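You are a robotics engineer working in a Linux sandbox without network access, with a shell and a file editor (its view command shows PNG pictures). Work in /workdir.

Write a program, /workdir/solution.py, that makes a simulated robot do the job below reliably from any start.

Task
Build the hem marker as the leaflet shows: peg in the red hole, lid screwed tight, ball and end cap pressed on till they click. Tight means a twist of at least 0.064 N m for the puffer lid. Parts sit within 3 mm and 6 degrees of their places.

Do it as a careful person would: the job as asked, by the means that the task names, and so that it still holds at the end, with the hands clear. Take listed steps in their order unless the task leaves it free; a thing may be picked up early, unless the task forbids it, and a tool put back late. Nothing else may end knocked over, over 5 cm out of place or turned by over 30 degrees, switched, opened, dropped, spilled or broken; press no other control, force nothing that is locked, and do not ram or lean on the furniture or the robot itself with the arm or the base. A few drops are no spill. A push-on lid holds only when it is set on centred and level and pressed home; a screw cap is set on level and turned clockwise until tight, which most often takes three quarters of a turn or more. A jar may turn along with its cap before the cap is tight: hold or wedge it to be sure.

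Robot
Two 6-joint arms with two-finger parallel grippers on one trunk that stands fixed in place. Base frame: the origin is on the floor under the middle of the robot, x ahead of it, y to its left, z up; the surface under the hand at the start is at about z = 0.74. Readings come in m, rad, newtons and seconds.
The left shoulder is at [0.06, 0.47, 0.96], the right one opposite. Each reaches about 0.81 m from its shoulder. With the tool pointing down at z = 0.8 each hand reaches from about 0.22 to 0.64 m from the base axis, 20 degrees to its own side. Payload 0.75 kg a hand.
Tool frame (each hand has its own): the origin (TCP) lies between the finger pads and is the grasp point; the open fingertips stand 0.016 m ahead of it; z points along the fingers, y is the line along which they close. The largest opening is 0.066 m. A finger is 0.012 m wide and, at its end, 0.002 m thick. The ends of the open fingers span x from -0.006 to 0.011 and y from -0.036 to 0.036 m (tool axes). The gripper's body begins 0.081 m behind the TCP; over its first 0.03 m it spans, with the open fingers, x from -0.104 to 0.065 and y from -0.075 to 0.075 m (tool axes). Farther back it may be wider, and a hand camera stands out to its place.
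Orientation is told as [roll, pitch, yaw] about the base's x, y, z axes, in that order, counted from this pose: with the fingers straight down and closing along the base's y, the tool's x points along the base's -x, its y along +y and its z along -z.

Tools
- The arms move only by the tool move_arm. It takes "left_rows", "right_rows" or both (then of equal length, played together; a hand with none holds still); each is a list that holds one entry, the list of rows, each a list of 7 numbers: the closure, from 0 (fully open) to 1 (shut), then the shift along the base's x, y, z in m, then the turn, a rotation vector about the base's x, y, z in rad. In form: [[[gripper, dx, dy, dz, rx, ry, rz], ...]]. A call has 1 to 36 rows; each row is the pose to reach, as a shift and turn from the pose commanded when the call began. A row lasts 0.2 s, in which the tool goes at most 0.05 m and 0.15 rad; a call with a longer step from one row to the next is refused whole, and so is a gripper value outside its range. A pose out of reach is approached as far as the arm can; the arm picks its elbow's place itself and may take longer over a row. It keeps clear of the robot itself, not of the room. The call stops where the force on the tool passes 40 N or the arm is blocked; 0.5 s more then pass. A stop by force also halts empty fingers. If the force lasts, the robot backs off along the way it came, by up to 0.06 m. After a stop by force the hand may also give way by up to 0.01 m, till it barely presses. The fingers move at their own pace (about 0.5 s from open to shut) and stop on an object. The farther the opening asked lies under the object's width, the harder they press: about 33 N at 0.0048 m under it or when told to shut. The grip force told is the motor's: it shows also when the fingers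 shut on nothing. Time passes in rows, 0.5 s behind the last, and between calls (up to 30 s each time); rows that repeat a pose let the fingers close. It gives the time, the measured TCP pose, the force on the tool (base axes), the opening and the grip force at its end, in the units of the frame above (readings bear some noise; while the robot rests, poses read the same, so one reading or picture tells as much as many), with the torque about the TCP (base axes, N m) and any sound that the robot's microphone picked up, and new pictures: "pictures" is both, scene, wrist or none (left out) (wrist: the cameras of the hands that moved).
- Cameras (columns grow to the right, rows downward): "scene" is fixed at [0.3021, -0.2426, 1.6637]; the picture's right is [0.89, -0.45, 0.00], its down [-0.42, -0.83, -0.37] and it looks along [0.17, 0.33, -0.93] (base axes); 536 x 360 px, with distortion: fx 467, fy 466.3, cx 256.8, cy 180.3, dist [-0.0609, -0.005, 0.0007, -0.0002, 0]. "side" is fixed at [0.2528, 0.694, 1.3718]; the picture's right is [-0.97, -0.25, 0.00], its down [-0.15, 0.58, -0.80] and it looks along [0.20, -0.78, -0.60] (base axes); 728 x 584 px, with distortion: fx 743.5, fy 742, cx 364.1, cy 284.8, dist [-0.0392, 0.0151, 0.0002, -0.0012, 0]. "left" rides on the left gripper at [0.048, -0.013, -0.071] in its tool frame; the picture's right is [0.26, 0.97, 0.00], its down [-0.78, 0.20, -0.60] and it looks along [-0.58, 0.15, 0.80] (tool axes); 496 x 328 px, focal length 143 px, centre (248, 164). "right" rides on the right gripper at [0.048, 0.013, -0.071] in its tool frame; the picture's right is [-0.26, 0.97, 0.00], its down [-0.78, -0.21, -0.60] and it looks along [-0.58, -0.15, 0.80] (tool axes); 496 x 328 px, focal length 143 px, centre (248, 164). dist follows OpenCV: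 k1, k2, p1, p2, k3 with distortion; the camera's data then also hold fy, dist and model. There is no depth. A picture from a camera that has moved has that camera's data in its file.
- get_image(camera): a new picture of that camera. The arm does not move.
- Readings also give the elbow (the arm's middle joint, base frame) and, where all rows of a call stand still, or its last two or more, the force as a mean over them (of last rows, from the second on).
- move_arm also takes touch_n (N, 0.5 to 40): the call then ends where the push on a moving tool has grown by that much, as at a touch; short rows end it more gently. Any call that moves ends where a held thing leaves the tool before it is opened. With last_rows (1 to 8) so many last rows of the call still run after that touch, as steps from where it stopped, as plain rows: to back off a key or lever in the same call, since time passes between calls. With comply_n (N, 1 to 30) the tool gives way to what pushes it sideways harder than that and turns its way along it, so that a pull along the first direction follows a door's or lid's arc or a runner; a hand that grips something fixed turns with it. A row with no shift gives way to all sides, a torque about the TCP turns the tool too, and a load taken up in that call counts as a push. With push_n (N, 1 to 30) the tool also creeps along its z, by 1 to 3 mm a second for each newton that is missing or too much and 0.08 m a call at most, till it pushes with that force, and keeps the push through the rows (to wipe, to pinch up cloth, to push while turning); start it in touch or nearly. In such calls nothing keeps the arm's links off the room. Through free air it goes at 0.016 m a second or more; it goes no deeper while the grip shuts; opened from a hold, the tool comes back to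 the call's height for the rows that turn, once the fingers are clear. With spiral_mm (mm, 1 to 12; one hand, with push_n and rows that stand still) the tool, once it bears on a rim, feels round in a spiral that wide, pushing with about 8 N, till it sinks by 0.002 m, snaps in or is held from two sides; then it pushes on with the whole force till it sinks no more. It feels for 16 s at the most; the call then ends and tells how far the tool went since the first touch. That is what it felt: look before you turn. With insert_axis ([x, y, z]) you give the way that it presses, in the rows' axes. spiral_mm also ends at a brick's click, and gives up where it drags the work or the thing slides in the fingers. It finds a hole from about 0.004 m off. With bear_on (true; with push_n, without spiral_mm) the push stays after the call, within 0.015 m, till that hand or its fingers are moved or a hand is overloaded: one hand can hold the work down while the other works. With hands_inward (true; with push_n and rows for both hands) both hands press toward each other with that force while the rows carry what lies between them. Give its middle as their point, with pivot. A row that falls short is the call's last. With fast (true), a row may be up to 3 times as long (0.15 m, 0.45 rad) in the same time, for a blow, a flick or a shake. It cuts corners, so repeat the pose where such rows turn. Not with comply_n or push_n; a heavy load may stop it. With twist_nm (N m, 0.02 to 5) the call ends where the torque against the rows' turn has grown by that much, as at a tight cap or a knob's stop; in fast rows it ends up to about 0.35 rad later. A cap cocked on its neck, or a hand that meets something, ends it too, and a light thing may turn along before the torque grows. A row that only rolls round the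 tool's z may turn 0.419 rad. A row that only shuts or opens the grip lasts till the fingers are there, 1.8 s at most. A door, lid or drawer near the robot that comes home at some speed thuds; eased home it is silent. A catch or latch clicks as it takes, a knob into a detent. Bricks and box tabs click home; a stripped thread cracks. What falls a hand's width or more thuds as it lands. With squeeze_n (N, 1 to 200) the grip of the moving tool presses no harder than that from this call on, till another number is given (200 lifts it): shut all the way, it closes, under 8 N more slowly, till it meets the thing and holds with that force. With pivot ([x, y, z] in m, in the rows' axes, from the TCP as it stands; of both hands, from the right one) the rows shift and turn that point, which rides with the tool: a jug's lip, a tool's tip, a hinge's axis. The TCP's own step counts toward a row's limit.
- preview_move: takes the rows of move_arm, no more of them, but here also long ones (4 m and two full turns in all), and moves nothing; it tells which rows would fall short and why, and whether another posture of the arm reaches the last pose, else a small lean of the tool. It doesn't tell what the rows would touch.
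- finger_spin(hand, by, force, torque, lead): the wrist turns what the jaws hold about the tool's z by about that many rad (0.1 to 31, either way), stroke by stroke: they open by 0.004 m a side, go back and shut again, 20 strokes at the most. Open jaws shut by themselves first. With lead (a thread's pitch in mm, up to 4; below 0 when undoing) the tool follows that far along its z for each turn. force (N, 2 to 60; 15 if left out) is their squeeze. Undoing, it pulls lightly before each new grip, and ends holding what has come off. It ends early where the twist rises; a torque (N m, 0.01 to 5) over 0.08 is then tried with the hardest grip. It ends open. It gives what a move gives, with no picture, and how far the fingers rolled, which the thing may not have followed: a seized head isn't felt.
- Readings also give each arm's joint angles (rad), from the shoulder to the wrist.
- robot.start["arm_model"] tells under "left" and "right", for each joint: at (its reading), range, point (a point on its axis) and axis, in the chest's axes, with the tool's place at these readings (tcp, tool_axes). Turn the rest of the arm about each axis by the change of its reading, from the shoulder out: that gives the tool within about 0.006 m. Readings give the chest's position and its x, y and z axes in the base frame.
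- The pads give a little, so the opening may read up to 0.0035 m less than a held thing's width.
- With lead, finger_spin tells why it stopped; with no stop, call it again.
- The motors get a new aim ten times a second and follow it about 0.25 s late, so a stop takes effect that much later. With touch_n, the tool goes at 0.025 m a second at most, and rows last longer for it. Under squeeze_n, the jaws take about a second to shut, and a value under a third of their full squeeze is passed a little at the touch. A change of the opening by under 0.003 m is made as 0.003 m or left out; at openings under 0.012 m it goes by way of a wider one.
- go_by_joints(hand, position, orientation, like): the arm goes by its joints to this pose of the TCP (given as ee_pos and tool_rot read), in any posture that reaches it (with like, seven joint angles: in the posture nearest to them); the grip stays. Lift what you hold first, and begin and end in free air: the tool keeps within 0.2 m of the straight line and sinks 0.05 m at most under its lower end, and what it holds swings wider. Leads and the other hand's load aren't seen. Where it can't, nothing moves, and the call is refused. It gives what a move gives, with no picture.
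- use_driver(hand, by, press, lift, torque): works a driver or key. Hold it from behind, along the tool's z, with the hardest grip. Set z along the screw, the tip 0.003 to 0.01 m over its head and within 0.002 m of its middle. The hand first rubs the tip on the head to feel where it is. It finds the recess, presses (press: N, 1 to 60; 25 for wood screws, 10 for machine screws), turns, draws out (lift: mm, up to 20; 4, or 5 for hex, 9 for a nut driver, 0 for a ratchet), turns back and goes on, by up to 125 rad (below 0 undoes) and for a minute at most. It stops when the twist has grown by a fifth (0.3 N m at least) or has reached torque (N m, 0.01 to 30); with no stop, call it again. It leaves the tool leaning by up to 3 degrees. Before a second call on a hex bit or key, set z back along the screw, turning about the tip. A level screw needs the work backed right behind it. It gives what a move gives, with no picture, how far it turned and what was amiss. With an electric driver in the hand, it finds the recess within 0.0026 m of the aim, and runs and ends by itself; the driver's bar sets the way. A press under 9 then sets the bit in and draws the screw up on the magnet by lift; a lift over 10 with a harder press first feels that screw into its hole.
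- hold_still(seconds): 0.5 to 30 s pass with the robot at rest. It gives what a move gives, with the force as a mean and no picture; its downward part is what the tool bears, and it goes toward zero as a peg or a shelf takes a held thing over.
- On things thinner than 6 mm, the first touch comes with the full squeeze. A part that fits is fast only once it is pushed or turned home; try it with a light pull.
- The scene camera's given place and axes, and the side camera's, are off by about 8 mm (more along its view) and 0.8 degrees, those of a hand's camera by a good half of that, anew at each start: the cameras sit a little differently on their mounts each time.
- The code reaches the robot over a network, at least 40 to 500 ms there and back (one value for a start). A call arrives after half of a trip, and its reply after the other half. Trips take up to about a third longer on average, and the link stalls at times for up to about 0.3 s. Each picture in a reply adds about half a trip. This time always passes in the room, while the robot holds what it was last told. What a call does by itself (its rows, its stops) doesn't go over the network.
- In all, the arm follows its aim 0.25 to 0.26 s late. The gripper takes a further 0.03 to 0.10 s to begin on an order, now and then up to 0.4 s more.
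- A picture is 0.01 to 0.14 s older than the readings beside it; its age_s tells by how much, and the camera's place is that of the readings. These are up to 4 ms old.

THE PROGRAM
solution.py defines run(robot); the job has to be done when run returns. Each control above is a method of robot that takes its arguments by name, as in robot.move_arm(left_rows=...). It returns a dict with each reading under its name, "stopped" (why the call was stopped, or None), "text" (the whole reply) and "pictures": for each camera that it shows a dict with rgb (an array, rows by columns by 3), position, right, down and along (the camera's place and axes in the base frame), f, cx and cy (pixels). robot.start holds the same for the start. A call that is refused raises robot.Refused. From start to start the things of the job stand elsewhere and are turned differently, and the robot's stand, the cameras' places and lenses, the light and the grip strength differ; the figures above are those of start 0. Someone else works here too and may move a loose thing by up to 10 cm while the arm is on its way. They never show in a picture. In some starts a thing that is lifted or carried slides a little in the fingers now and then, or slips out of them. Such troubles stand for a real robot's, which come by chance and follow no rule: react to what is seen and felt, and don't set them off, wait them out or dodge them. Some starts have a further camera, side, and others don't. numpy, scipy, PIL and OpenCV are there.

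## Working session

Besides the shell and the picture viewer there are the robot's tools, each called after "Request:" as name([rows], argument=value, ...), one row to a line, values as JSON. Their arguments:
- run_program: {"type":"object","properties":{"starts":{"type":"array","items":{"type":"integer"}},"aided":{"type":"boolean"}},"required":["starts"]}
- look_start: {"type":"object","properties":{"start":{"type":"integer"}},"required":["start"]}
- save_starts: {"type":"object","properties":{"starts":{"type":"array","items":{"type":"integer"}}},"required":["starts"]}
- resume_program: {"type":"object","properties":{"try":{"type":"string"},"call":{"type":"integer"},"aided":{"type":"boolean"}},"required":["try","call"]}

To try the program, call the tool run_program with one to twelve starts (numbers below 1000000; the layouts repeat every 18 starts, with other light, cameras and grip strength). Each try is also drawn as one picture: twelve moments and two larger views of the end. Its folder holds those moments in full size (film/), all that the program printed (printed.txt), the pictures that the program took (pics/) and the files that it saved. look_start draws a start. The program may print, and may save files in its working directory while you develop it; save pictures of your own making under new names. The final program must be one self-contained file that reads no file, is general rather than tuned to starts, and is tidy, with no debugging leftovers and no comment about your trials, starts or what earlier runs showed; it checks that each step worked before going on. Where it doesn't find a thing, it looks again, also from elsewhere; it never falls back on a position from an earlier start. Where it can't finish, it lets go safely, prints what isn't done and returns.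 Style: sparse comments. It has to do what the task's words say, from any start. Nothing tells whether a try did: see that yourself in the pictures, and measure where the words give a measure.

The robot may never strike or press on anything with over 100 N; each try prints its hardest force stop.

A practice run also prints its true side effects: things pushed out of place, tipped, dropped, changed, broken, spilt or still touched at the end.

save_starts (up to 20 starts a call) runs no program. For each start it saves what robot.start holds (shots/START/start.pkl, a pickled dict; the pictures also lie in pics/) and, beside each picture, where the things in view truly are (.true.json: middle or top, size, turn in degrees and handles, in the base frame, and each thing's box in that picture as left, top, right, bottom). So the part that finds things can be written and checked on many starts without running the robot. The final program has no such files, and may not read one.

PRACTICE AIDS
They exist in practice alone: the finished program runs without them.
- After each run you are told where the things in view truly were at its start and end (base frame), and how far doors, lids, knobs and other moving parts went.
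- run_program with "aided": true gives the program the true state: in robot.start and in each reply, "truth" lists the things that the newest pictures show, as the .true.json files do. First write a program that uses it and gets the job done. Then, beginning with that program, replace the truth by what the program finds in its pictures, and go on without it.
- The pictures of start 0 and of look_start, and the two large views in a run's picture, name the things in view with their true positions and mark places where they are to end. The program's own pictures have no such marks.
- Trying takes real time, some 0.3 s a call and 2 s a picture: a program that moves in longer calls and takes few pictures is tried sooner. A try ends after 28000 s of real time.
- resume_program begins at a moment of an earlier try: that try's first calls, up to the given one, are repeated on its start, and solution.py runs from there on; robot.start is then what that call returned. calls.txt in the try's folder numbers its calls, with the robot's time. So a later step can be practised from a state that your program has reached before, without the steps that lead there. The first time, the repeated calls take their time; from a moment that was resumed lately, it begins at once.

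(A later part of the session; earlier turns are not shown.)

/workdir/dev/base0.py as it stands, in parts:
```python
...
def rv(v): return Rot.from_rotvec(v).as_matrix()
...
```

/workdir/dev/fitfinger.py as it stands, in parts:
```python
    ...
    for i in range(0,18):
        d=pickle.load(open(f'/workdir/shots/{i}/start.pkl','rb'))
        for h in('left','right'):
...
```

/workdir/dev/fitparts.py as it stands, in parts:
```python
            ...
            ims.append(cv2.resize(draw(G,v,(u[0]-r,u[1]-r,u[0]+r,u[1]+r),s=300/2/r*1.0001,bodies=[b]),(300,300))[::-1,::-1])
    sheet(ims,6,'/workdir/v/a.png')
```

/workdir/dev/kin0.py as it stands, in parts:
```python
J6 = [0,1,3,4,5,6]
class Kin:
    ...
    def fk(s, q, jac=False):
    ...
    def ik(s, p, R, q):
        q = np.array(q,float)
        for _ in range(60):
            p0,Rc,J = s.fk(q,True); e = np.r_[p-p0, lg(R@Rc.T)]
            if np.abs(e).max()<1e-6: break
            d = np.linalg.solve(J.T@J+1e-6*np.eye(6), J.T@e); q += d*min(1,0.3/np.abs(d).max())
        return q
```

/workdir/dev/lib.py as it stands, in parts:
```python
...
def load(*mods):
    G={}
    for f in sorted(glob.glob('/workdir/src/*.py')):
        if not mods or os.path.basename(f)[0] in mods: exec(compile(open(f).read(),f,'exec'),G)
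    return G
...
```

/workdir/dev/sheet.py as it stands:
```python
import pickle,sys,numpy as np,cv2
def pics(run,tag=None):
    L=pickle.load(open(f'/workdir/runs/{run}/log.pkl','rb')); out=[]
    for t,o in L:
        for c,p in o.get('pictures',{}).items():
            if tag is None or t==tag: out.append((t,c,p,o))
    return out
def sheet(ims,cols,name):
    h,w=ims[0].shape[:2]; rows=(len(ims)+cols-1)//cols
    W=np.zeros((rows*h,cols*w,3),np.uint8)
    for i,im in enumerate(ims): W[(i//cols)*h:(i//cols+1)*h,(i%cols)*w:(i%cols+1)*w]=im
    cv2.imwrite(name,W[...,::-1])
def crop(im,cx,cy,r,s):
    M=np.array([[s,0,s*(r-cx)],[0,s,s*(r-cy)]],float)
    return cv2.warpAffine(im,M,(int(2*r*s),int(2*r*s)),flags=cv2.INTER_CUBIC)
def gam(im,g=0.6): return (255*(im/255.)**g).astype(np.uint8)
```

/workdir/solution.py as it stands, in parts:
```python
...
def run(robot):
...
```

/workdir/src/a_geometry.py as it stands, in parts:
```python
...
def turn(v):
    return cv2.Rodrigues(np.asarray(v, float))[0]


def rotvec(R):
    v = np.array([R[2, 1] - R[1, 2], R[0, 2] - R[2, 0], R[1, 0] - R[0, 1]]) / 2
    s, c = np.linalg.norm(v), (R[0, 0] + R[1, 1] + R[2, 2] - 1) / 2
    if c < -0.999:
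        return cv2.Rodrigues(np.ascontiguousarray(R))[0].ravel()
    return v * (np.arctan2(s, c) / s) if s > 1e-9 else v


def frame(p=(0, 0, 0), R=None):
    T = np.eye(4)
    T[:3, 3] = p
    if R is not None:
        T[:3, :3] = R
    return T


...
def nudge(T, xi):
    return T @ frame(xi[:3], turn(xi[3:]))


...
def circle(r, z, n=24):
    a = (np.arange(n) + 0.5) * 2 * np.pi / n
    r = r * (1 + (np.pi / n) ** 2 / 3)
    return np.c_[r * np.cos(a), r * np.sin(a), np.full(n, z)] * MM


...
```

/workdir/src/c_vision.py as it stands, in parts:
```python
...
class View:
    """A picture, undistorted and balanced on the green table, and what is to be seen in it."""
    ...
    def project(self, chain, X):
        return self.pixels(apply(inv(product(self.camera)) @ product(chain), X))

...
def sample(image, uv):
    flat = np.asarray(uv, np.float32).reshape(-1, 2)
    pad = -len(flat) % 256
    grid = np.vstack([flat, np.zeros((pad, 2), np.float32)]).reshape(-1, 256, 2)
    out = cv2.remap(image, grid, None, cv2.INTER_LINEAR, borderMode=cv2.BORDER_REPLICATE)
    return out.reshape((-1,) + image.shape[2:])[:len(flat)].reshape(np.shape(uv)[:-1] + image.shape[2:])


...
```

View /workdir/start0/pics/000_side.png

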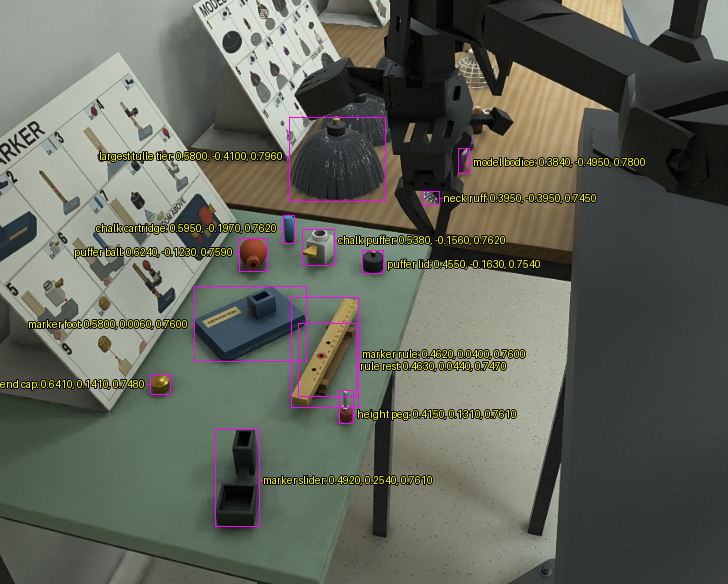

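View /workdir/v/leaf.png

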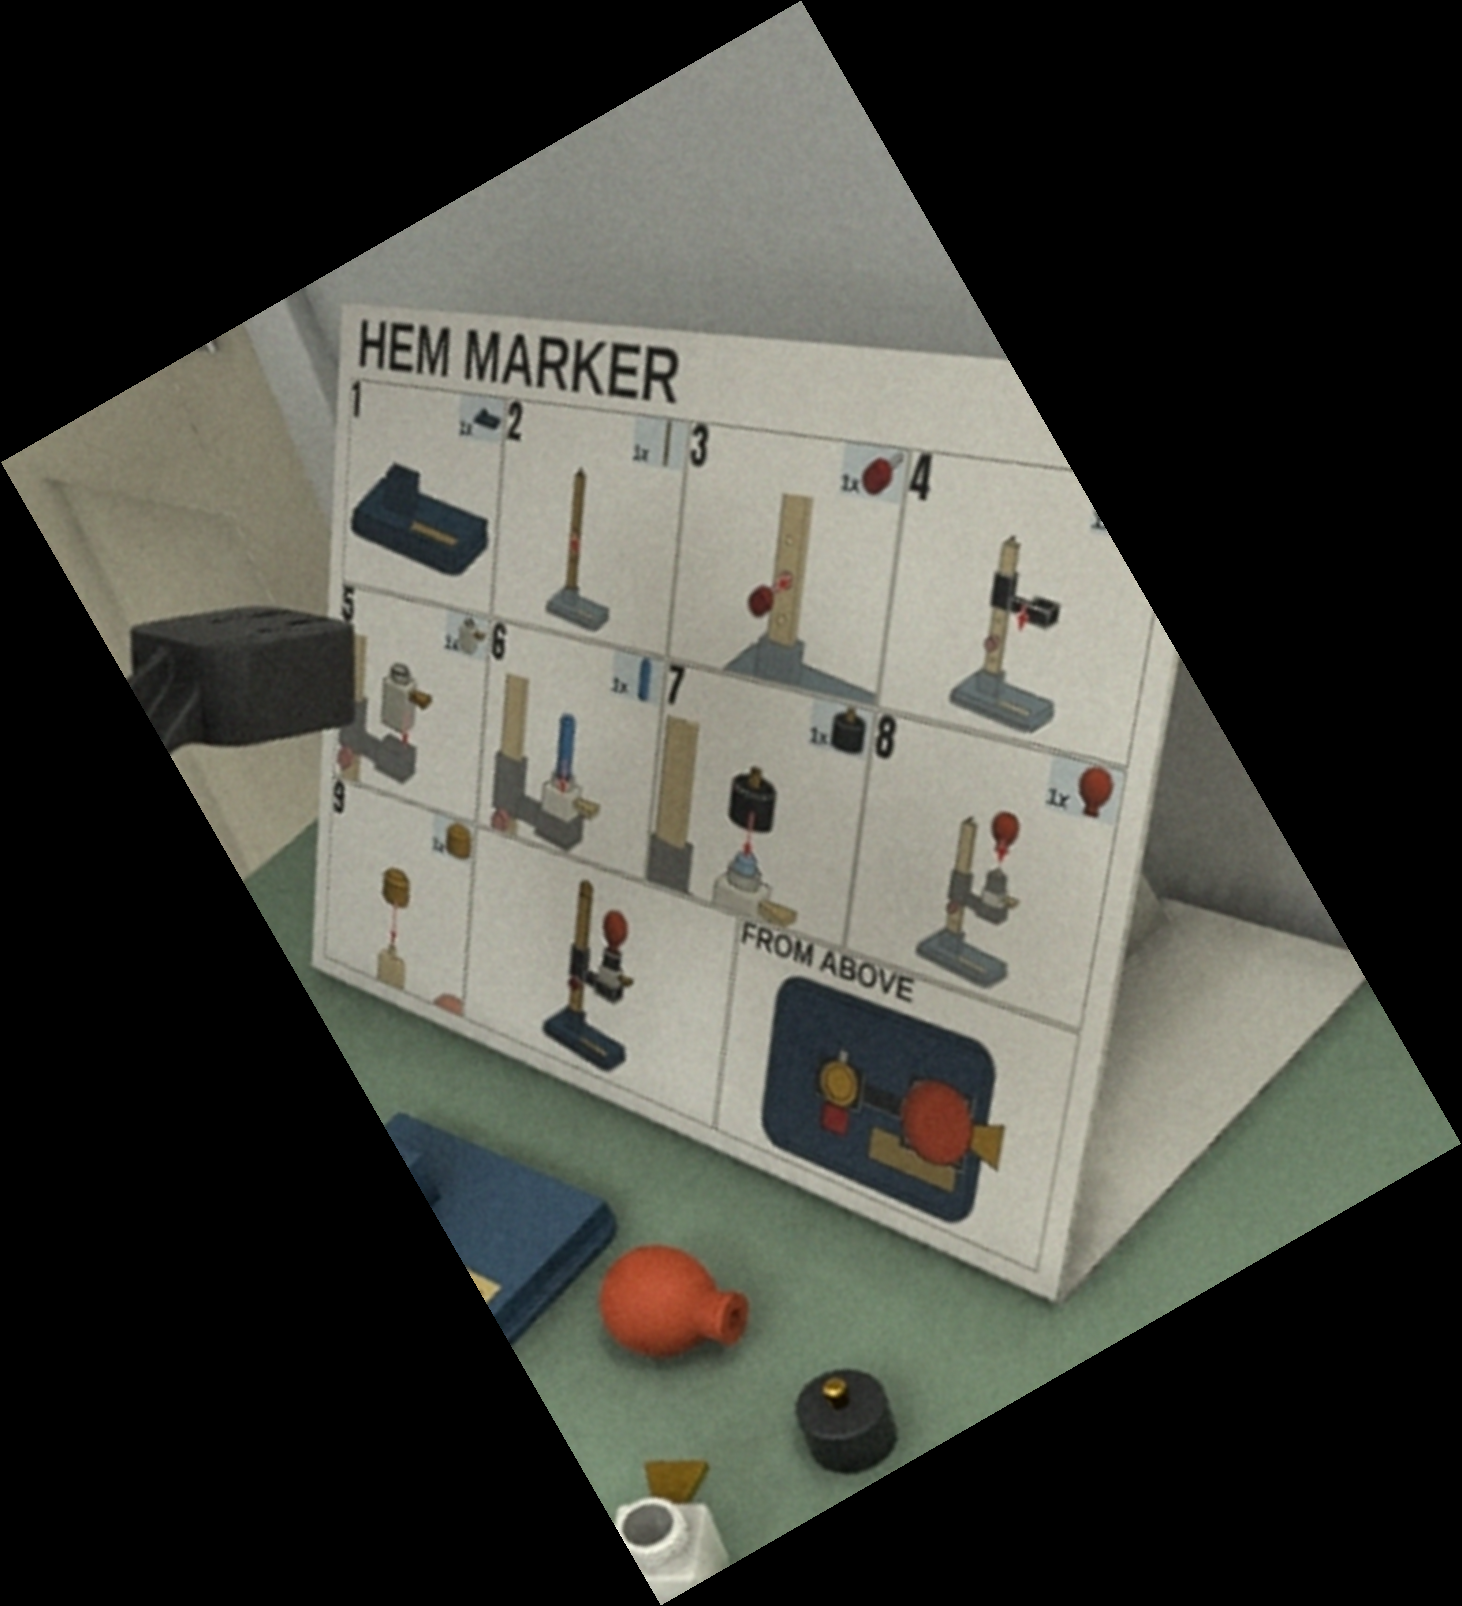

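```bash
cd /workdir; cat solution.py; head -c 3500 shots/0/pics/*scene*.true.json; ls shots/0/pics; tail -c 3000 runs/006_start5/printed.txt
```

```text
import numpy as np, pickle, time
from scipy.spatial.transform import Rotation as Rot
R0 = np.diag([-1., 1., -1.])
def rv(v): return Rot.from_rotvec(v).as_matrix()
def lg(R): return Rot.from_matrix(R).as_rotvec()
def down(yaw=0., tilt=0., tdir=None):
    R = rv([0,0,yaw]) @ rv([0,tilt,0]) @ R0
    return R
class Rig:
    def __init__(s, robot):
        s.r = robot; s.o = robot.start; s.g = {'left':0., 'right':0.}; s.log=[]
    def pose(s, h):
        return np.array(s.o[h+'_ee_pos']), Rot.from_euler('xyz', s.o[h+'_tool_rot']).as_matrix() @ R0
    def rec(s, tag, o):
        s.o = o; s.log.append((tag, o)); return o
    def rel(s, h, dp, dr=(0,0,0), g=None, step=0.03, rstep=0.13, hold=0, tag='', **k):
        dp=np.array(dp,float); dr=np.array(dr,float)
        if g is not None: s.g[h]=g
        n = max(1, int(np.ceil(max(np.linalg.norm(dp)/step, np.linalg.norm(dr)/rstep))))
        rows = [[s.g[h], *(dp*(i+1)/n), *(dr*(i+1)/n)] for i in range(n)]
        rows += [rows[-1]]*hold
        o = s.r.move_arm(**{h+'_rows':[[list(map(float,r)) for r in rows]]}, **k)
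        if o['stopped']: print('STOP', tag, o['stopped'])
        return s.rec(tag, o)
    def to(s, h, p, R, **k):
        p0,Rc = s.pose(h)
        return s.rel(h, np.array(p)-p0, lg(R@Rc.T), **k)
    def pic(s, cam, tag=''):
        o = s.r.get_image(camera=cam)
        s.log.append((tag, o)); return o
    def save(s, name='log.pkl'):
        pickle.dump(s.log, open(name,'wb'))
def truth(o, name):
    for t in o['truth']:
        if t['name']==name: return t
J6 = [0,1,3,4,5,6]
class Kin:
    def __init__(s, start, h):
        m = start['arm_model'][h]; c = np.array(start['chest position']); c=np.array([0,0,0.96])
        s.at = np.array(m['at'])[J6]; s.pt = np.array(m['point'])[J6] + c
        s.ax = np.array(m['axis'])[J6]; s.ax /= np.linalg.norm(s.ax,axis=1)[:,None]
        s.rng = np.array(m['range'])[J6]
        s.p = np.array(m['tcp']) + c; u,_,vt = np.linalg.svd(np.array(m['tool_axes']).T); s.R = u@vt
    def fk(s, q, jac=False):
        R = np.eye(3); t = np.zeros(3); ax=[]; pt=[]
        for i in range(6):
            ax.append(R@s.ax[i]); pt.append(R@s.pt[i]+t)
            Ri = rv(s.ax[i]*(q[i]-s.at[i])); t = t + R@(s.pt[i]-Ri@s.pt[i]); R = R@Ri
        p = R@s.p+t; Rt = R@s.R
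        if not jac: return p, Rt
        ax=np.array(ax); pt=np.array(pt)
        return p, Rt, np.vstack([np.cross(ax, p-pt).T, ax.T])
    def ik(s, p, R, q):
        q = np.array(q,float)
        for _ in range(60):
            p0,Rc,J = s.fk(q,True); e = np.r_[p-p0, lg(R@Rc.T)]
            if np.abs(e).max()<1e-6: break
            d = np.linalg.solve(J.T@J+1e-6*np.eye(6), J.T@e); q += d*min(1,0.3/np.abs(d).max())
        return q
SH = {'left':np.array([0.06,0.47,0.96]), 'right':np.array([0.06,-0.47,0.96])}
class Arm0:
    def __init__(s, g, h):
        s.g=g; s.h=h; s.K=Kin(g.r.start,h); s.qc=s.q()
    def q(s):
        p,R = s.g.pose(s.h); return s.K.ik(p,R,np.array(s.g.o[s.h+'_joint angles'])[J6])
    def send(s, qs, grip=None, tag='', **k):
        if grip is not None: s.g.g[s.h]=grip
        while len(qs):
            part,qs = qs[:36],qs[36:]
            p0,Rc = s.K.fk(s.qc); rows=[]
            for q in part:
                p,R = s.K.fk(q); rows.append([float(s.g.g[s.h])]+list(map(float,p-p0))+list(map(float,lg(R@Rc.T))))
            o=s.g.rec(tag, s.g.r.move_arm(**{s.h+'_rows':[rows]}, **(k if not len(qs) else {}))); s.qc=np.array(part[-1])
            if o['stopped']: print('STOP',tag,o['stopped']); s.qc=s.q(); break
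        return o
    def line(s, ways, hold=1, **k):
        q=s.qc.copy(); qs=[]; p0,Ra=s.K.fk(q)
        for p,R in ways:
            w=lg(R@Ra.T); n=max(1,int(np.ceil(max(np.linalg.norm(p-p0)/0.04,np.linalg.norm(w)/0.13))))
            for i in range(n):
                q=s.K.ik(p0+(p-p0)*(i+1)/n, rv(w*(i+1)/n)@Ra, q); qs.append(q)
            p0,Ra=s.K.fk(q)
        return s.send(qs+[q]*hold, **k)
def radial(h,p,tilt,roll=0.):
    d=np.array(p)-SH[h]; az=np.arctan2(d[1],d[0])
    return rv([0,0,az])@rv([0,-tilt,0])@R0@rv([0,0,roll])
def reach(h,p,R): return np.linalg.norm(np.array(p)-0.2*R[:,2]-SH[h])

def run(robot):
    np.set_printoptions(suppress=True, linewidth=200, precision=3)
    g = Rig(robot); A={h:Arm0(g,h) for h in SH}; t0=time.time()
    T={t['name']:t for t in robot.start['truth']}
    for h in SH:
        sg=1 if h=='left' else -1
        p=np.array([0.33,0.33*sg,1.02]); A[h].line([(p,radial(h,p,0.2))])
    for h in SH:
        sg=1 if h=='left' else -1
        p=np.array([0.50,0.0,0.92]); 
        A[h].line([(p,radial(h,p,0.55,0.7*sg))])
        for c in (0,0.25,0.5,0.75,0.9,1.0):
            o=A[h].send([A[h].qc]*3,grip=c,tag='finger',pictures='wrist'); print(h,c,o[h+'_width'],o[h+'_grasp_force'])
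        p=np.array([0.33,0.33*sg,1.02]); A[h].line([(p,radial(h,p,0.2))],grip=0)
    # each hand seen by the other
    pl=np.array([0.40,0.02,0.98]); pr=np.array([0.40,-0.07,0.98])
    for roll in (0,1.57,-1.57):
        A['left'].line([(pl+[0,0.03,0],radial('left',pl,0.2,roll+0.9))]); A['right'].line([(pr-[0,0.05,0],radial('right',pr,0.7,0.5))],tag='other',pictures='wrist')
    g.pic('side','other')
    p=np.array([0.33,-0.33,1.02]); A['right'].line([(p,radial('right',p,0.2))])
    h='left'; f=T['marker foot']; yaw=np.radians(f['yaw']); c=np.array(f['centre'])
    s=c+rv([0,0,yaw])@[-0.03,0,0]; s[2]=0.777
    yy=(yaw+np.pi/2+0.8)%np.pi-np.pi/2-0.8
    R=rv([0,0,yy])@rv([0,-0.15,0])@R0
    print('reach',reach(h,s,R))
    A[h].line([(s+[0,0,0.08],R)],grip=0.2); A[h].line([(s+[0,0,0.008],R)],hold=2,tag='pre',pictures='wrist'); print(g.pose(h)[0]-s)
    o=A[h].send([A[h].qc]*4,grip=1,tag='grasp',pictures='wrist'); print(o['left_width'],o['left_grasp_force'],o['left_wrist_force'])
    o=A[h].line([(s+[0,0,0.07],R)],hold=3,tag='lift',pictures='both'); print(o['left_width'],o['left_grasp_force'],o['left_wrist_force'],o['left_wrist_torque'],g.pose(h)[0]-s,truth(o,'marker foot'))
    R2=rv([0,0,0.8])@R; s2=s+[0.0,-0.0,0]
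    o=A[h].line([(s2+[0,0,0.07],R2)],hold=3,tag='turn',pictures='both'); print(o['left_width'],o['left_grasp_force'],o['left_wrist_force'],o['left_wrist_torque'],g.pose(h)[0]-s,truth(o,'marker foot'))
    o=A[h].line([(s2+[0,0,0.005],R2)],hold=3,tag='down',pictures='both'); print(o['left_width'],o['left_grasp_force'],o['left_wrist_force'],g.pose(h)[0]-s,truth(o,'marker foot'))
    o=A[h].send([A[h].qc]*4,grip=0.2)
    A[h].line([(s2+[0,0,0.1],R2)],hold=1,tag='up',pictures='both')
    g.save()
{"time_s": 0.0, "things": [{"name": "marker foot", "centre": [0.58, 0.006, 0.76], "size": [0.13, 0.09, 0.04], "yaw": 53.0, "tilt": 0, "foot_top_z": [0.74, 0.78], "box": [294, 152, 343, 216]}, {"name": "marker rule", "centre": [0.462, 0.04, 0.76], "size": [0.02, 0.012, 0.198], "yaw": 177.0, "tilt": 90, "foot_top_z": [0.754, 0.766], "box": [238, 147, 285, 235]}, {"name": "height peg", "centre": [0.415, 0.131, 0.761], "size": [0.016, 0.016, 0.043], "yaw": -68.0, "tilt": 0, "foot_top_z": [0.74, 0.783], "box": [217, 158, 226, 170]}, {"name": "marker slider", "centre": [0.492, 0.254, 0.761], "size": [0.09, 0.037, 0.042], "yaw": 103.0, "tilt": 0, "foot_top_z": [0.74, 0.782], "box": [210, 86, 246, 123]}, {"name": "chalk puffer", "centre": [0.538, -0.156, 0.762], "size": [0.051, 0.03, 0.044], "yaw": 80.0, "tilt": 0, "foot_top_z": [0.74, 0.784], "box": [333, 244, 356, 276]}, {"name": "chalk cartridge", "centre": [0.595, -0.197, 0.762], "size": [0.014, 0.014, 0.044], "yaw": -84.0, "tilt": 0, "foot_top_z": [0.74, 0.784], "box": [373, 258, 386, 270]}, {"name": "puffer lid", "centre": [0.455, -0.163, 0.754], "size": [0.03, 0.029, 0.029], "yaw": -57.0, "tilt": 0, "foot_top_z": [0.74, 0.769], "box": [298, 278, 315, 291]}, {"name": "puffer ball", "centre": [0.624, -0.123, 0.759], "size": [0.04, 0.038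, 0.05], "yaw": 22.0, "tilt": 90, "foot_top_z": [0.74, 0.778], "box": [358, 214, 385, 238]}, {"name": "end cap", "centre": [0.641, 0.141, 0.748], "size": [0.022, 0.022, 0.016], "yaw": 65.0, "tilt": 0, "foot_top_z": [0.74, 0.756], "box": [308, 114, 318, 125]}, {"name": "rule rest", "centre": [0.463, 0.044, 0.747], "size": [0.12, 0.036, 0.014], "yaw": -93.0, "tilt": 0, "foot_top_z": [0.74, 0.754], "box": [241, 164, 280, 221]}, {"name": "neck ruff", "centre": [0.395, -0.395, 0.745], "size": [0.058, 0.055, 0.011], "yaw": 90.0, "tilt": 0, "foot_top_z": [0.74, 0.751]}, {"name": "model bodice", "centre": [0.384, -0.495, 0.78], "size": [0.052, 0.04, 0.08], "yaw": -90.0, "tilt": 0, "foot_top_z": [0.74, 0.82]}, {"name": "largest tulle tier", "centre": [0.58, -0.41, 0.796], "size": [0.16, 0.16, 0.112], "yaw": 90.0, "tilt": 0, "foot_top_z": [0.74, 0.852], "box": [385, 324, 477, 371]}]}000_left.json
000_left.png
000_left.true.json
000_right.json
000_right.png
000_right.true.json
000_scene.json
000_scene.png
000_scene.true.json
000_side.json
000_side.png
000_side.true.json
left 0 0.0661 0.0
left 0.25 0.05 0.1
left 0.5 0.0329 0.1
left 0.75 0.016 0.0
left 0.9 0.0059 0.1
left 1.0 0.0 25.9
right 0 0.0661 0.1
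right 0.25 0.05 0.0
right 0.5 0.0329 0.1
right 0.75 0.0169 0.1
right 0.9 0.0059 0.1
right 1.0 0.0 25.9
reach 0.6428365808502878
[-0.032  0.035  0.01 ]
0.0 23.6 [-3.4, 2.3, 1.6]
0.0 23.4 [1.5, -3.0, -2.8] [-0.03, -0.05, -0.08] [-0.04   0.042  0.044] {'name': 'marker foot', 'centre': [0.498, -0.063, 0.76], 'size': [0.13, 0.09, 0.04], 'yaw': -87.0, 'tilt': 0, 'foot_top_z': [0.74, 0.78]}
0.0 23.8 [8.8, -10.2, -0.7] [0.02, 0.05, -0.08] [-0.029  0.038  0.048] {'name': 'marker foot', 'centre': [0.498, -0.063, 0.76], 'size': [0.13, 0.09, 0.04], 'yaw': -87.0, 'tilt': 0, 'foot_top_z': [0.74, 0.78]}
0.0 23.9 [1.3, -0.8, 1.4] [-0.024  0.032  0.006] {'name': 'marker foot', 'centre': [0.498, -0.063, 0.76], 'size': [0.13, 0.09, 0.04], 'yaw': -87.0, 'tilt': 0, 'foot_top_z': [0.74, 0.78]}
```

```bash
cd /workdir/dev; time RADII="(3,2,2,1.5,1.5)" python3 fitparts.py 005_start5 005_start6 005_start11 2>&1 | tail -40
```

```text
0.95 [0.71 0.71 1.   0.98] left [ 1.39  2.37 -3.36 -0.55  0.18 -0.13]
0.80 [0.73 0.69 0.98 1.  ] right [ 1.15  1.1  -2.06 -0.32  0.05 -0.37]
[0.9  0.65 0.96 0.97 0.95 0.91 0.92 0.93 0.89 0.91 0.92 0.94 0.9  0.89 0.74 0.86 0.9  0.95 0.93 0.93 0.95 0.93 0.9  0.95 0.78 0.85 0.84 0.97 0.91 0.95 0.93 0.95 0.95 0.96 0.96
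 0.55 0.94 0.93 0.91 0.95 0.93 0.96 0.93 0.93 0.96 0.88 0.89]
0.69 [0.75 0.58 1.   1.  ] left [-2.38 -0.37 -7.64 -0.04 -0.3  -0.6 ]
0.98 [0.7  0.69 1.   0.75] right [-0.44 -0.52  5.95 -0.34 -0.1   0.16]
[0.91 0.92 0.86 0.47 0.88 0.48 0.41 0.88 0.9  0.8  0.92 0.91 0.87 0.89 0.9  0.86 0.86 0.86 0.91 0.83 0.84 0.86 0.85 0.89 0.89 0.89 0.89 0.89 0.89 0.82 0.87 0.54 0.94 0.92 0.94
 0.95 0.9  0.61 0.94 0.87 0.87 0.87 0.38 0.93 0.91 0.77 0.95]
0.00 [0.68 0.53 0.   0.  ] left [ 1.1  -7.55  5.87 -0.18  0.36  0.03]
0.00 [0.73 0.72 0.   0.  ] right [-1.83 -0.27 12.32  0.06  0.04 -0.05]
[0.88 0.59 0.79 0.92 0.76 0.79 0.94 0.92 0.94 0.93 0.89 0.89 0.69 0.91 0.89 0.92 0.92 0.94 0.43 0.96 0.96 0.94 0.91 0.89 0.91 0.93 0.93 0.95 0.84 0.92 0.91 0.91 0.9  0.93 0.94
 0.9  0.91 0.95 0.92 0.93 0.93 0.93 0.82 0.92 0.89 0.88 0.9 ]
3 0.303; 2 0.204; 2 0.186; 1.5 0.177; 1.5 0.173; 
f_h0=4.18(0.03) f_r=14.82(0.08) f_ux=60.18(0.02) f_uy=40.18(0.02) f_h1=14.06(0.03) f_sx=-20.06(0.04) f_ox=14.87(0.03) f_oy=11.03(0.03) f_ix=9.96(0.07) f_iy=5.95(0.05) f_h=38.93(0.05) f_lx=28.08(0.05) f_ly=-21.96(0.03) f_lw=25.19(0.05) f_lh=8.16(0.02) f_bx=65.00(0.00) f_by=45.00(0.00) r_w=9.91(0.01) r_t=5.78(0.02) r_l=190.44(0.08) r_sr=2.80(0.05) r_sl=198.00(0.00) r_h0=49.03(0.06) r_h1=74.13(0.06) r_h2=99.21(0.10) r_hr=2.61(0.03) r_ring=5.74(0.03) p_r=7.71(0.02) p_h=11.98(0.07) p_cr=3.96(0.03) p_ch=18.11(0.08) p_pr=2.39(0.03) p_l=42.32(0.16) p_tr=1.36(0.22) s_ox=13.71(0.03) s_oy=9.62(0.02) s_ix=10.18(0.06) s_iy=6.14(0.04) s_h=41.39(0.06) s_c=58.17(0.05) s_co=18.17(0.02) s_ci=15.26(0.02) s_ch=19.33(0.04) s_aw=5.05(0.04) s_a0=0.25(0.14) s_a1=15.02(0.08) j_w=14.78(0.02) j_h=34.44(0.09) j_nr=10.88(0.02) j_nh=43.39(0.09) j_br=8.22(0.03) j_x1=35.89(0.05) j_y0=3.33(0.06) j_y1=10.78(0.05) j_z0=25.53(0.11) j_z1=30.14(0.10) c_r=7.16(0.01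) c_l=43.37(0.13) c_tr=5.27(0.11) c_th=40.80(0.12) c_br=5.90(0.12) c_bh=1.97(0.16) l_r=14.98(0.02) l_h=18.34(0.08) l_sr=3.12(0.05) l_sh=27.97(0.14) b_r=20.27(0.02) b_z=31.20(0.06) b_l=21.45(0.04) b_nr=8.55(0.05) b_lr=9.27(0.05) b_lh=3.39(0.12) e_r=10.66(0.03) e_h=11.89(0.10) e_r1=7.02(1.19) e_h1=13.71(0.45) e_top=14.53(0.40)
real	3m27.235s
user	2m37.549s
sys	0m4.560s
```

```bash
cd /workdir/dev; cat > hands.py <<'E'
from lib import *
G=load('a'); globals().update({k:v for k,v in G.items() if k[0]!='_'})
exec(open('base0.py').read()); exec(open('kin0.py').read())
Hs=pickle.load(open('hands.pkl','rb')); D=[]
for run in('005_start5','005_start6','005_start11'):
    st=pickle.load(open(f'/workdir/shots/{run.split("start")[1]}/start.pkl','rb'))
    for h in('left','right'):
        K=Kin(st,h); print(run,h)
        for c,tag,o,Tr,Tt,Q,r in Hs:
            if r!=run or c!=h or Q<0.8: continue
            q0=np.array(o[h+'_joint angles'])[J6]; q=K.ik(Tr[:3,3],Tr[:3,:3],q0); qt=K.ik(Tt[:3,3],Tt[:3,:3],q)
            D.append((run,h,q,Tr,Tt,np.array(o[h+'_wrist_force'])))
            if run=='005_start5': print(q,(qt-q)*1000,gap(Tr,Tt)/([MM]*3+[DEG]*3),(q-q0)*1000)
pickle.dump(D,open('hd.pkl','wb'))
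print(st['arm_model']['left'])
E
python3 hands.py
```

```text
005_start5 left
[ 1.03  0.82  1.15  0.02  1.17 -0.01] [-17.92 -21.65  29.15  77.63 -26.26  -7.42] [ 0.09 -4.54 -4.26  4.05 -1.19 -2.4 ] [-0.73  0.45  0.47 -0.24 -1.37 -0.34]
[ 1.03  0.85  1.11  0.01  1.23 -1.31] [-17.91 -25.03  36.16  77.21 -32.85  -6.84] [-4.49 -1.81 -3.96 -0.17 -4.36 -2.23] [-0.97  0.26 -0.98  0.6   1.35 -0.08]
[ 1.04  0.84  1.17 -0.01  1.15  1.3 ] [-18.9  -22.08  29.78  81.38 -27.27  -8.47] [ 4.5  -0.98 -4.13  2.26  3.76 -2.57] [ 0.24 -0.56 -1.83 -0.25  1.37 -1.38]
[ 1.04  0.58  1.73  0.06  0.41 -0.06] [-17.   -15.77  18.79  82.97 -23.8  -12.99] [-2.2   2.81 -4.44  1.32 -1.36 -4.53] [ 0.51  0.58  0.15  0.68  0.5  -0.6 ]
[ 1.03  0.54  1.92  0.59  0.05 -0.6 ] [-13.22 -13.8   13.17  81.7  -19.32  -9.08] [-2.89  8.42 -4.37 -0.93 -1.08 -4.76] [ -0.7   -0.35  -0.14  45.56   1.11 -47.82]
[ 0.78  0.53  1.65  0.02  1.1  -0.02] [-20.8  -15.62  21.29  77.42 -23.36 -10.91] [ 0.5  -4.75 -1.87  4.03 -1.18 -2.65] [-0.36 -0.5   2.48  0.49 -1.21 -0.29]
[ 0.83  0.52  1.7  -0.13  1.02 -1.16] [-20.15 -18.6   24.99  75.32 -28.43  -7.17] [-3.39 -3.47 -1.15  0.38 -3.91 -3.04] [-1.04  1.03 -0.61 -0.29 -0.97  1.06]
[0.74 0.49 1.75 0.15 0.95 1.15] [-24.45 -13.76  17.91  85.88 -18.84 -21.3 ] [ 2.78 -2.16 -3.24  2.65  3.22 -3.09] [-1.46 -0.17  0.12  0.37  0.08 -0.2 ]
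[ 0.78  0.31  2.1   0.06  0.43 -0.06] [-21.21 -13.49  16.38  84.24 -20.72 -17.31] [-0.65  2.16 -2.92  1.5  -1.2  -4.59] [ 0.76  0.62  0.04  0.79 -0.54 -1.56]
[ 0.77  0.26  2.31  0.51  0.04 -0.52] [-17.02 -16.43  12.24  94.33 -11.74 -28.59] [-1.63  7.36 -4.4  -0.67 -0.95 -4.59] [-0.17 -0.05 -0.21  4.38 -0.64 -2.88]
[ 0.82  0.94  0.9   0.02  1.55 -0.01] [-21.51 -27.32  43.77  78.71 -33.31 -10.42] [ 1.75 -4.61 -2.43  4.78 -1.1  -0.81] [ 0.17 -0.22  1.53 -1.13 -0.68  0.3 ]
[ 0.9   0.85  1.12 -0.21  1.32 -1.15] [-20.26 -24.7   37.45  75.18 -34.02  -2.33] [-2.93 -4.08 -0.51  0.83 -4.4  -2.02] [ 1.24  0.74 -0.39  0.03  1.47 -0.87]
[ 0.82  0.6   1.59  0.03  0.77 -0.03] [-19.69 -15.92  20.26  77.56 -21.16  -7.39] [-0.41 -0.7  -3.61  2.81 -1.11 -3.91] [-1.32 -1.59  2.24  0.92 -1.89 -2.24]
[ 0.82  0.47  1.94  0.12  0.2  -0.12] [-20.51 -13.69  17.26 100.77 -20.19 -31.77] [-1.32  6.81 -3.95  0.33 -1.14 -4.86] [ 1.16  0.86  0.01 -3.58  0.07  4.1 ]
[ 0.73  1.12  0.34  0.03  1.7  -0.02] [ -25.27 -102.32  126.13   81.17 -107.24  -13.42] [ -8.    -1.52 -24.37   4.48  -4.99  -0.43] [-0.33 -0.02  2.66 -0.07 -0.68  0.14]
[ 0.79  0.95  0.71 -0.17  1.42 -1.21] [-24.   -38.56  65.47  78.57 -45.65  -3.15] [-0.21 -3.01 -1.36  0.69 -4.4  -1.76] [ 0.02  0.15 -3.26 -1.14 -0.19 -0.54]
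[0.68 0.88 0.84 0.18 1.3  1.17] [-25.44 -26.93  43.06  84.22 -30.09 -17.77] [ 1.15 -0.98 -6.11  2.78  3.58 -1.96] [-0.89  0.78 -0.32  0.51 -0.86 -1.16]
[ 0.72  0.72  1.13  0.03  1.05 -0.02] [-23.61 -20.22  27.72  79.39 -22.22 -11.04] [ 0.05 -0.   -4.4   3.57 -1.   -3.  ] [-0.27 -0.52 -0.68  1.03  0.85 -0.41]
[ 0.72  0.52  1.6   0.04  0.45 -0.04] [-22.54 -17.35  20.7   82.4  -20.87 -14.3 ] [-1.63  6.07 -4.98  1.2  -1.15 -4.54] [ 0.5  -0.35  2.07  0.87 -0.87 -0.69]
005_start5 right
[ 0.74  1.    0.79  0.01  1.26 -0.  ] [ -6.32  12.04 -19.98   6.24  25.64 -31.2 ] [ 1.81 -2.57  1.21 -0.33  1.   -1.33] [ 0.06 -1.25  0.5   0.43 -0.86  0.46]
[ 0.75  1.    0.81 -0.01  1.25  1.3 ] [ -6.85  15.24 -26.66  10.09  30.99 -32.91] [-1.63 -2.08  1.23  0.93  0.81 -1.31] [ 0.17 -0.5   2.39  0.57 -2.41  1.14]
[ 0.74  0.74  1.42  0.04  0.56 -0.04] [ -5.15   8.35 -12.75   0.97  24.15 -23.48] [ 2.3  -2.73  1.71  0.02  1.13 -1.03] [-1.   -1.04  1.87  4.79 -2.02 -4.31]
[ 0.74  0.66  1.72  0.38  0.04 -0.38] [ -6.3    6.33  -9.51 -39.26  21.96  15.16] [ 2.67 -2.46  1.82 -0.11  1.03 -1.11] [  0.02   1.01  -1.25  35.63  -0.46 -35.28]
[ 0.51  0.5   1.69  0.02  0.99 -0.02] [ -6.24   8.44 -11.53   4.46  22.71 -30.54] [ 1.37 -1.89  0.73 -0.27  1.11 -1.26] [ 0.21  0.5   1.13 -0.52 -1.09  0.44]
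[0.5  0.5  1.72 0.05 0.95 1.25] [ -6.65   9.42 -12.91   7.01  24.13 -31.35] [-1.19 -1.6   0.81  0.99  0.71 -1.19] [ 0.68  0.53 -0.63  0.54 -0.08  0.62]
[ 0.53  0.51  1.69 -0.04  0.98 -1.25] [ -5.38   6.51  -6.95   3.08  14.92 -27.91] [ 2.13  0.72  1.18 -0.85  0.1  -1.19] [-0.99 -0.13 -0.42  0.39  1.89 -1.25]
[ 0.51  0.32  2.14  0.06  0.29 -0.07] [ -5.36   6.57  -8.63  -7.36  20.39 -19.2 ] [ 1.86 -2.44  1.34  0.15  1.05 -1.22] [ 0.36 -0.71 -0.58  1.98  1.31 -1.16]
[ 0.51  0.29  2.27  0.25  0.04 -0.25] [  -0.95    4.55   -8.77 -171.23   23.64  148.61] [ 2.12 -1.56  1.09  0.35  1.18 -1.24] [ -0.09   1.14  -0.4   18.22  -2.   -19.06]
[0.9  1.14 0.29 0.   1.91 0.01] [ -6.21  14.29 -24.93   4.47  30.27 -31.75] [ 3.19 -2.63  0.94 -0.32  1.12 -1.56] [ 0.69  0.49 -2.67  0.08  0.59 -0.24]
[0.85 0.92 0.76 0.16 1.56 1.24] [ -6.65  14.98 -25.47   8.65  30.64 -29.12] [-1.45 -2.03  0.13  0.86  0.87 -1.39] [ 0.07 -2.18  3.05  0.18 -2.09 -1.06]
[ 0.95  0.94  0.73 -0.16  1.58 -1.22] [ -5.67   7.7  -11.35   3.72  19.44 -32.27] [ 2.8   1.26  1.41 -0.99  0.08 -1.5 ] [-0.6   0.62 -1.53 -0.93  0.97 -0.22]
[ 0.89  0.42  1.78  0.12  0.35 -0.1 ] [ -6.13   4.95  -4.16   7.2   16.62 -31.58] [ 3.04 -2.44  1.36 -0.06  0.96 -1.13] [-0.26 -0.77  1.41 -1.91 -2.34  1.51]
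[ 0.38  0.7   1.15  0.    1.46 -0.01] [ -6.92  19.46 -30.48   7.2   36.94 -31.93] [ 0.43 -1.97  0.63 -0.52  1.47 -1.41] [-0.9  -0.57 -0.3   0.33 -0.69 -0.86]
[0.32 0.65 1.3  0.17 1.29 1.17] [ -9.82  13.34 -18.15  15.31  25.83 -35.7 ] [-1.52 -0.97  0.54  0.65  1.3  -1.31] [-1.09 -0.47 -0.98 -0.49  1.63 -0.6 ]
[ 0.44  0.65  1.3  -0.16  1.29 -1.18] [ -5.16   6.21  -9.63   2.71  19.07 -28.07] [ 2.52  0.86  0.7  -0.94  0.18 -1.24] [-0.16  0.39  0.52  0.31 -1.31 -0.56]
[ 0.37  0.41  1.73  0.04  0.76 -0.05] [ -4.99   8.35 -10.1    4.27  19.22 -27.7 ] [ 1.42 -1.66  1.47 -0.17  0.98 -1.14] [-1.44 -1.28  0.82  1.15 -0.07 -0.72]
[ 0.36  0.27  2.07  0.27  0.21 -0.28] [ -5.36   7.54  -9.03  -1.36  18.55 -22.61] [ 1.72 -1.67  1.79 -0.11  0.93 -1.12] [-0.84 -0.41 -0.66  2.62 -0.51 -1.21]
[ 0.51  0.87  0.81  0.    1.64 -0.01] [ -3.35  35.34 -62.84   1.44  56.64 -27.82] [-0.19 -1.49  0.19 -0.15  1.67 -1.42] [-0.27 -0.05 -1.28  1.09  0.74 -0.86]
[0.46 0.78 1.03 0.16 1.42 1.21] [ -7.23  14.18 -22.35  10.33  28.21 -29.94] [-1.4  -1.21  0.29  0.78  1.   -1.31] [-0.28  1.61 -1.49 -0.17  2.2   0.26]
[ 0.57  0.79  1.02 -0.16  1.43 -1.21] [ -5.49   7.65 -11.24   4.15  17.83 -29.9 ] [ 2.34  0.68  1.2  -0.91  0.05 -1.34] [ 0.59  0.41  1.38 -0.12 -1.02  0.36]
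[ 0.51  0.51  1.54  0.03  0.85 -0.04] [ -2.16   2.36  -1.16  -2.07  10.35 -22.32] [ 2.14 -1.36  0.82  0.09  0.66 -1.23] [-0.27  0.05 -0.61 -0.96  1.49  2.7 ]
[ 0.5   0.36  1.91  0.18  0.29 -0.19] [ -7.02   7.89 -10.67   7.18  22.41 -31.5 ] [ 1.96 -2.39  1.78 -0.15  1.06 -1.09] [-0.09  0.2  -0.3   1.34 -1.51 -2.6 ]
005_start6 left
005_start6 right
005_start11 left
005_start11 right
{'at': [0.72972, 0.21607, 0.0, 1.42175, 0.00122, 1.52594, 0.72553], 'range': [[-3.05433, 3.05433], [-1.81514, 1.22173], [0.0, 0.0], [0.03491, 3.10669], [-3.05433, 3.05433], [-1.8326, 2.19911], [-3.05433, 3.05433]], 'point': [[0.06, 0.47, -0.0481], [0.06, 0.47, 0.0], [0.06, 0.47, 0.0], [0.1513, 0.3883, 0.2803], [0.3001, 0.2553, 0.2669], [0.3744, 0.1888, 0.2602], [0.3726, 0.1902, 0.1554]], 'axis': [[0.0, 0.0, -1.0], [0.6666, 0.7454, 0.0], [0.0, 0.0, 0.0], [0.6666, 0.7454, 0.0], [-0.7437, 0.6651, 0.0669], [0.6666, 0.7454, -0.0013], [0.0174, -0.0138, 0.9998]], 'slides': [False, False, False, False, False, False, False], 'tcp': [0.371, 0.1916, 0.0605], 'tool_axes': [[-0.9999, 0.0032, 0.0167], [0.0035, 0.9999, 0.0138], [-0.0166, 0.0138, -0.9998]]}
```

```bash
cd /workdir/dev; cat > hands2.py <<'E'
from lib import *
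from scipy.optimize import least_squares
G=load('a'); globals().update({k:v for k,v in G.items() if k[0]!='_'})
exec(open('base0.py').read()); exec(open('kin0.py').read())
D=pickle.load(open('hd.pkl','rb'))
def grav(K,q):
    R=np.eye(3); t=np.zeros(3); ax=[];pt=[]
    for i in range(6):
        ax.append(R@K.ax[i]); pt.append(R@K.pt[i]+t); Ri=rv(K.ax[i]*(q[i]-K.at[i])); t=t+R@(K.pt[i]-Ri@K.pt[i]); R=R@Ri
    p=R@K.p+t; Rt=R@K.R
    ms=[(1,0.8,pt[1]*0.3+pt[2]*0.7),(2,0.32,pt[2]*0.4+pt[3]*0.6),(3,0.41,(pt[3]+pt[4])/2),(4,0.11,pt[4]*0.6+pt[5]*0.4),(5,0.6,p+Rt@[-0.01,0,-0.1])]
    return np.array([sum(ax[j]@np.cross(c-pt[j],[0,0,-9.81*m]) for k,m,c in ms if k>=j) for j in range(6)])
for run in('005_start5','005_start6','005_start11'):
    st=pickle.load(open(f'/workdir/shots/{run.split("start")[1]}/start.pkl','rb'))
    for h in('left','right'):
        K=Kin(st,h); d=[x for x in D if x[0]==run and x[1]==h]; g=[grav(K,x[2]) for x in d]
        def res(x,sg,raw=False):
            r=[]
            for (_,_,q,Tr,Tt,f),gi in zip(d,g):
                p,R=K.fk(q+x[:6]+x[6:12]*gi); T=nudge(frame(x[18:21],turn(x[21:24]))@frame(p-[0.06,0,0.96],R),x[12:18]); T[:3,3]+=[0.06,0,0.96]
                r.append(np.r_[Tt[:3,3]-T[:3,3],rotvec(Tt[:3,:3]@T[:3,:3].T)]/([MM]*3+[DEG]*3))
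            if raw: return np.array(r)
            return np.r_[(np.array(r)/([0.3]*3+[0.1]*3)).ravel(),x/sg]
        print(run,h,len(d))
        for name,sg in(('off',[.05]*6+[1e-6]*6+[.001]*3+[.004]*3+[1e-6]*6),('off+flex',[.05]*6+[.02]*6+[.001]*3+[.004]*3+[1e-6]*6),('+base',[.05]*6+[.02]*6+[.001]*3+[.004]*3+[.003]*3+[.01]*3)):
            sg=np.array(sg); s=least_squares(res,np.zeros(24),args=(sg,),x_scale=sg,loss='soft_l1',f_scale=2); r=res(s.x,sg,True)
            print('  ',name,'rms',np.sqrt(np.median(r**2,0))*1.48,'off',(s.x[:6]*1e3).round(),'k',(s.x[6:12]*1e3).round(1),'tool',(s.x[12:18]*1e3).round(1),*(['base',(s.x[18:]*1e3).round(1)] if name=='+base' else []))
print(np.array(g)[:5])
E
python3 hands2.py
```

```text
005_start5 left 19
   off rms [1.09 0.78 0.54 0.12 0.14 0.12] off [-20. -23.  22.  76. -17.  -7.] k [-0.  0.  0.  0.  0. -0.] tool [-0.3 -0.4  2.9  1.3 -0.2  0. ]
   off+flex rms [1.17 0.69 0.52 0.16 0.14 0.11] off [-20. -28.  11.  76. -18.  -7.] k [-0.   0.1  4.7 12.5 13.5 -1.9] tool [-0.5 -0.4  4.1  1.2  0.4  0. ]
   +base rms [0.27 0.14 0.23 0.08 0.12 0.04] off [-16.  -2.  -6.  70. -13.  -8.] k [-0.  -0.4  0.4 -2.8  0.9 -1.2] tool [-0.1 -0.3  0.7 -1.4  2.2  0. ] base [-1.2  3.4  2.1 -3.1  7.2  7.4]
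005_start5 right 23
   off rms [0.35 0.39 0.49 0.11 0.08 0.05] off [ -7.   9. -10.   7.  17. -31.] k [-0. -0. -0. -0.  0. -0.] tool [ 0.3  0.2 -0.8  2.1  3.7 -0.2]
   off+flex rms [0.28 0.28 0.24 0.11 0.13 0.06] off [ -6.  14.  -7.   7.  17. -31.] k [ -0.   -0.5  -1.  -11.5  -5.   -1.1] tool [ 0.2  0.2 -1.4  2.   3.5 -0.2]
   +base rms [0.23 0.27 0.2  0.08 0.07 0.06] off [ -6.   3.  -0.   7.  17. -28.] k [-0.   0.  -1.  -4.9 -4.8 -1.2] tool [ 0.2  0.2 -0.9  2.4  3.4 -0.2] base [ 0.6 -0.6 -1.2 -0.3  0.8  3. ]
005_start6 left 26
   off rms [0.61 1.13 1.78 0.19 0.1  0.08] off [  8.  22. -22. -62.  40.  27.] k [-0. -0. -0. -0. -0.  0.] tool [-0.5  0.9 -1.8  0.5  7.  -0.2]
   off+flex rms [0.32 0.74 1.05 0.38 0.15 0.11] off [  8.  47. -28. -62.  41.  25.] k [ -0.   -2.9   1.  -29.5 -18.3   2.8] tool [-0.2  0.8 -2.4  0.4  8.5 -0.2]
   +base rms [0.23 0.22 0.88 0.16 0.1  0.1 ] off [  3.  -8.   1. -58.  39.  34.] k [ -0.   -1.3   4.5 -11.6 -10.7   4.4] tool [ 0.3  0.1 -1.6 -1.7  3.4 -0.2] base [  2.6  -3.1  -9.3  10.7   4.6 -17.1]
005_start6 right 12
   off rms [0.79 0.56 1.3  0.11 0.15 0.03] off [-25. -22.  34.  81. -38. -32.] k [ 0.  0.  0.  0. -0.  0.] tool [-0.3 -0.   0.9  0.2 -0.4 -0.2]
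   off+flex rms [0.63 0.59 0.7  0.15 0.1  0.04] off [-25. -42.  35.  81. -37. -32.] k [-0.   2.3 -0.  15.   7.1  2.4] tool [ 0.2 -0.2  2.5  0.5  1.2 -0.2]
   +base rms [0.38 0.3  0.32 0.08 0.16 0.06] off [-16.   0.   3.  84. -31. -35.] k [-0.   0.4 -1.7 -2.9  0.8  1. ] tool [ 0.5  0.2  0.3 -0.1  1.9 -0.2] base [ -1.8  -4.9   0.8  -2.1  -1.9 -10.8]
005_start11 left 15
   off rms [0.2  0.55 0.35 0.06 0.08 0.06] off [-20.   3.  -3.  41.  18.  -7.] k [-0. -0. -0.  0. -0. -0.] tool [ 0.3  0.4 -1.2  3.2  3.8  0. ]
   off+flex rms [0.33 0.46 0.25 0.04 0.1  0.07] off [-21.  -4.  15.  42.  20.  -8.] k [ 0.   0.9 -6.7  6.2 -4.2 -1.9] tool [ 0.2  0.4 -0.7  2.6  3.7  0. ]
   +base rms [0.14 0.22 0.27 0.05 0.05 0.07] off [-19.  -0.  11.  42.  17.  -4.] k [ 0.   0.6 -4.5  2.4  0.5 -2.8] tool [ 0.6 -0.1  0.   2.6  2.9  0. ] base [ 0.8  1.2  1.4  0.1 -0.6 -3.5]
005_start11 right 25
   off rms [0.59 0.41 0.76 0.12 0.13 0.04] off [-18. -12.  17.  48. -17. -28.] k [-0.  0. -0.  0. -0. -0.] tool [ 0.2 -0.  -0.2  0.2  2.3 -0.2]
   off+flex rms [0.4  0.35 0.37 0.11 0.11 0.04] off [-18. -21.  24.  49. -16. -28.] k [-0.   1.  -2.5  9.   5.4 -0.6] tool [ 0.2 -0.1  0.7  0.4  2.7 -0.2]
   +base rms [0.27 0.31 0.41 0.11 0.11 0.04] off [-16. -17.  19.  49. -17. -27.] k [-0.   0.5 -2.1  5.1  4.1 -0.8] tool [ 0.2 -0.   0.3  0.5  3.2 -0.2] base [-0.  -1.4 -0.6 -2.6  3.6 -0.8]
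[[ 0.    5.91  2.68 -0.01  0.06  0.  ]
 [ 0.    5.85  2.61  0.04  0.02  0.  ]
 [ 0.    5.91  2.6  -0.05 -0.01  0.  ]
 [ 0.    4.66  2.27 -0.01  0.31  0.  ]
 [ 0.    4.5   2.17 -0.01  0.33  0.  ]]
```

```bash
cd /workdir/dev
cat > topdown.py <<'E'
from lib import *
G=load('a','c'); globals().update({k:v for k,v in G.items() if k[0]!='_'})
ims=[]
xs=np.arange(0.85,0.2,-0.0025); ys=np.arange(0.55,-0.55,-0.0025)
X=np.stack(np.meshgrid(xs,ys,indexing='ij')+(np.full((len(xs),len(ys)),0.74),),-1)
for i in range(18):
    d=pickle.load(open(f'/workdir/shots/{i}/start.pkl','rb')); v=View(d['pictures']['scene'])
    uv=v.project([],X); im=sample(v.rgb,uv); im[(uv<0).any(-1)|(uv>v.size-1).any(-1)]=0; im=gam(im.clip(0,255),0.8).copy()
    P=lambda x,y:(int((0.55-y)/0.0025),int((0.85-x)/0.0025))
    T={}
    for f in glob.glob(f'/workdir/shots/{i}/pics/*.true.json'):
        for t in json.load(open(f))['things']: T[t['name']]=t
    for n,t in T.items():
        cv2.putText(im,n.split()[-1][:3],P(*t['centre'][:2]),0,0.4,(255,255,0),1)
    for s in(1,-1): cv2.circle(im,P(0.06,0.47*s),int(0.56/0.0025),(255,0,255),1)
    cv2.putText(im,str(i),(5,20),0,0.7,(255,0,0),2); ims.append(im)
sheet(ims,4,'/workdir/v/a.png')
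E
python3 topdown.py
```

```text
(no output)
```

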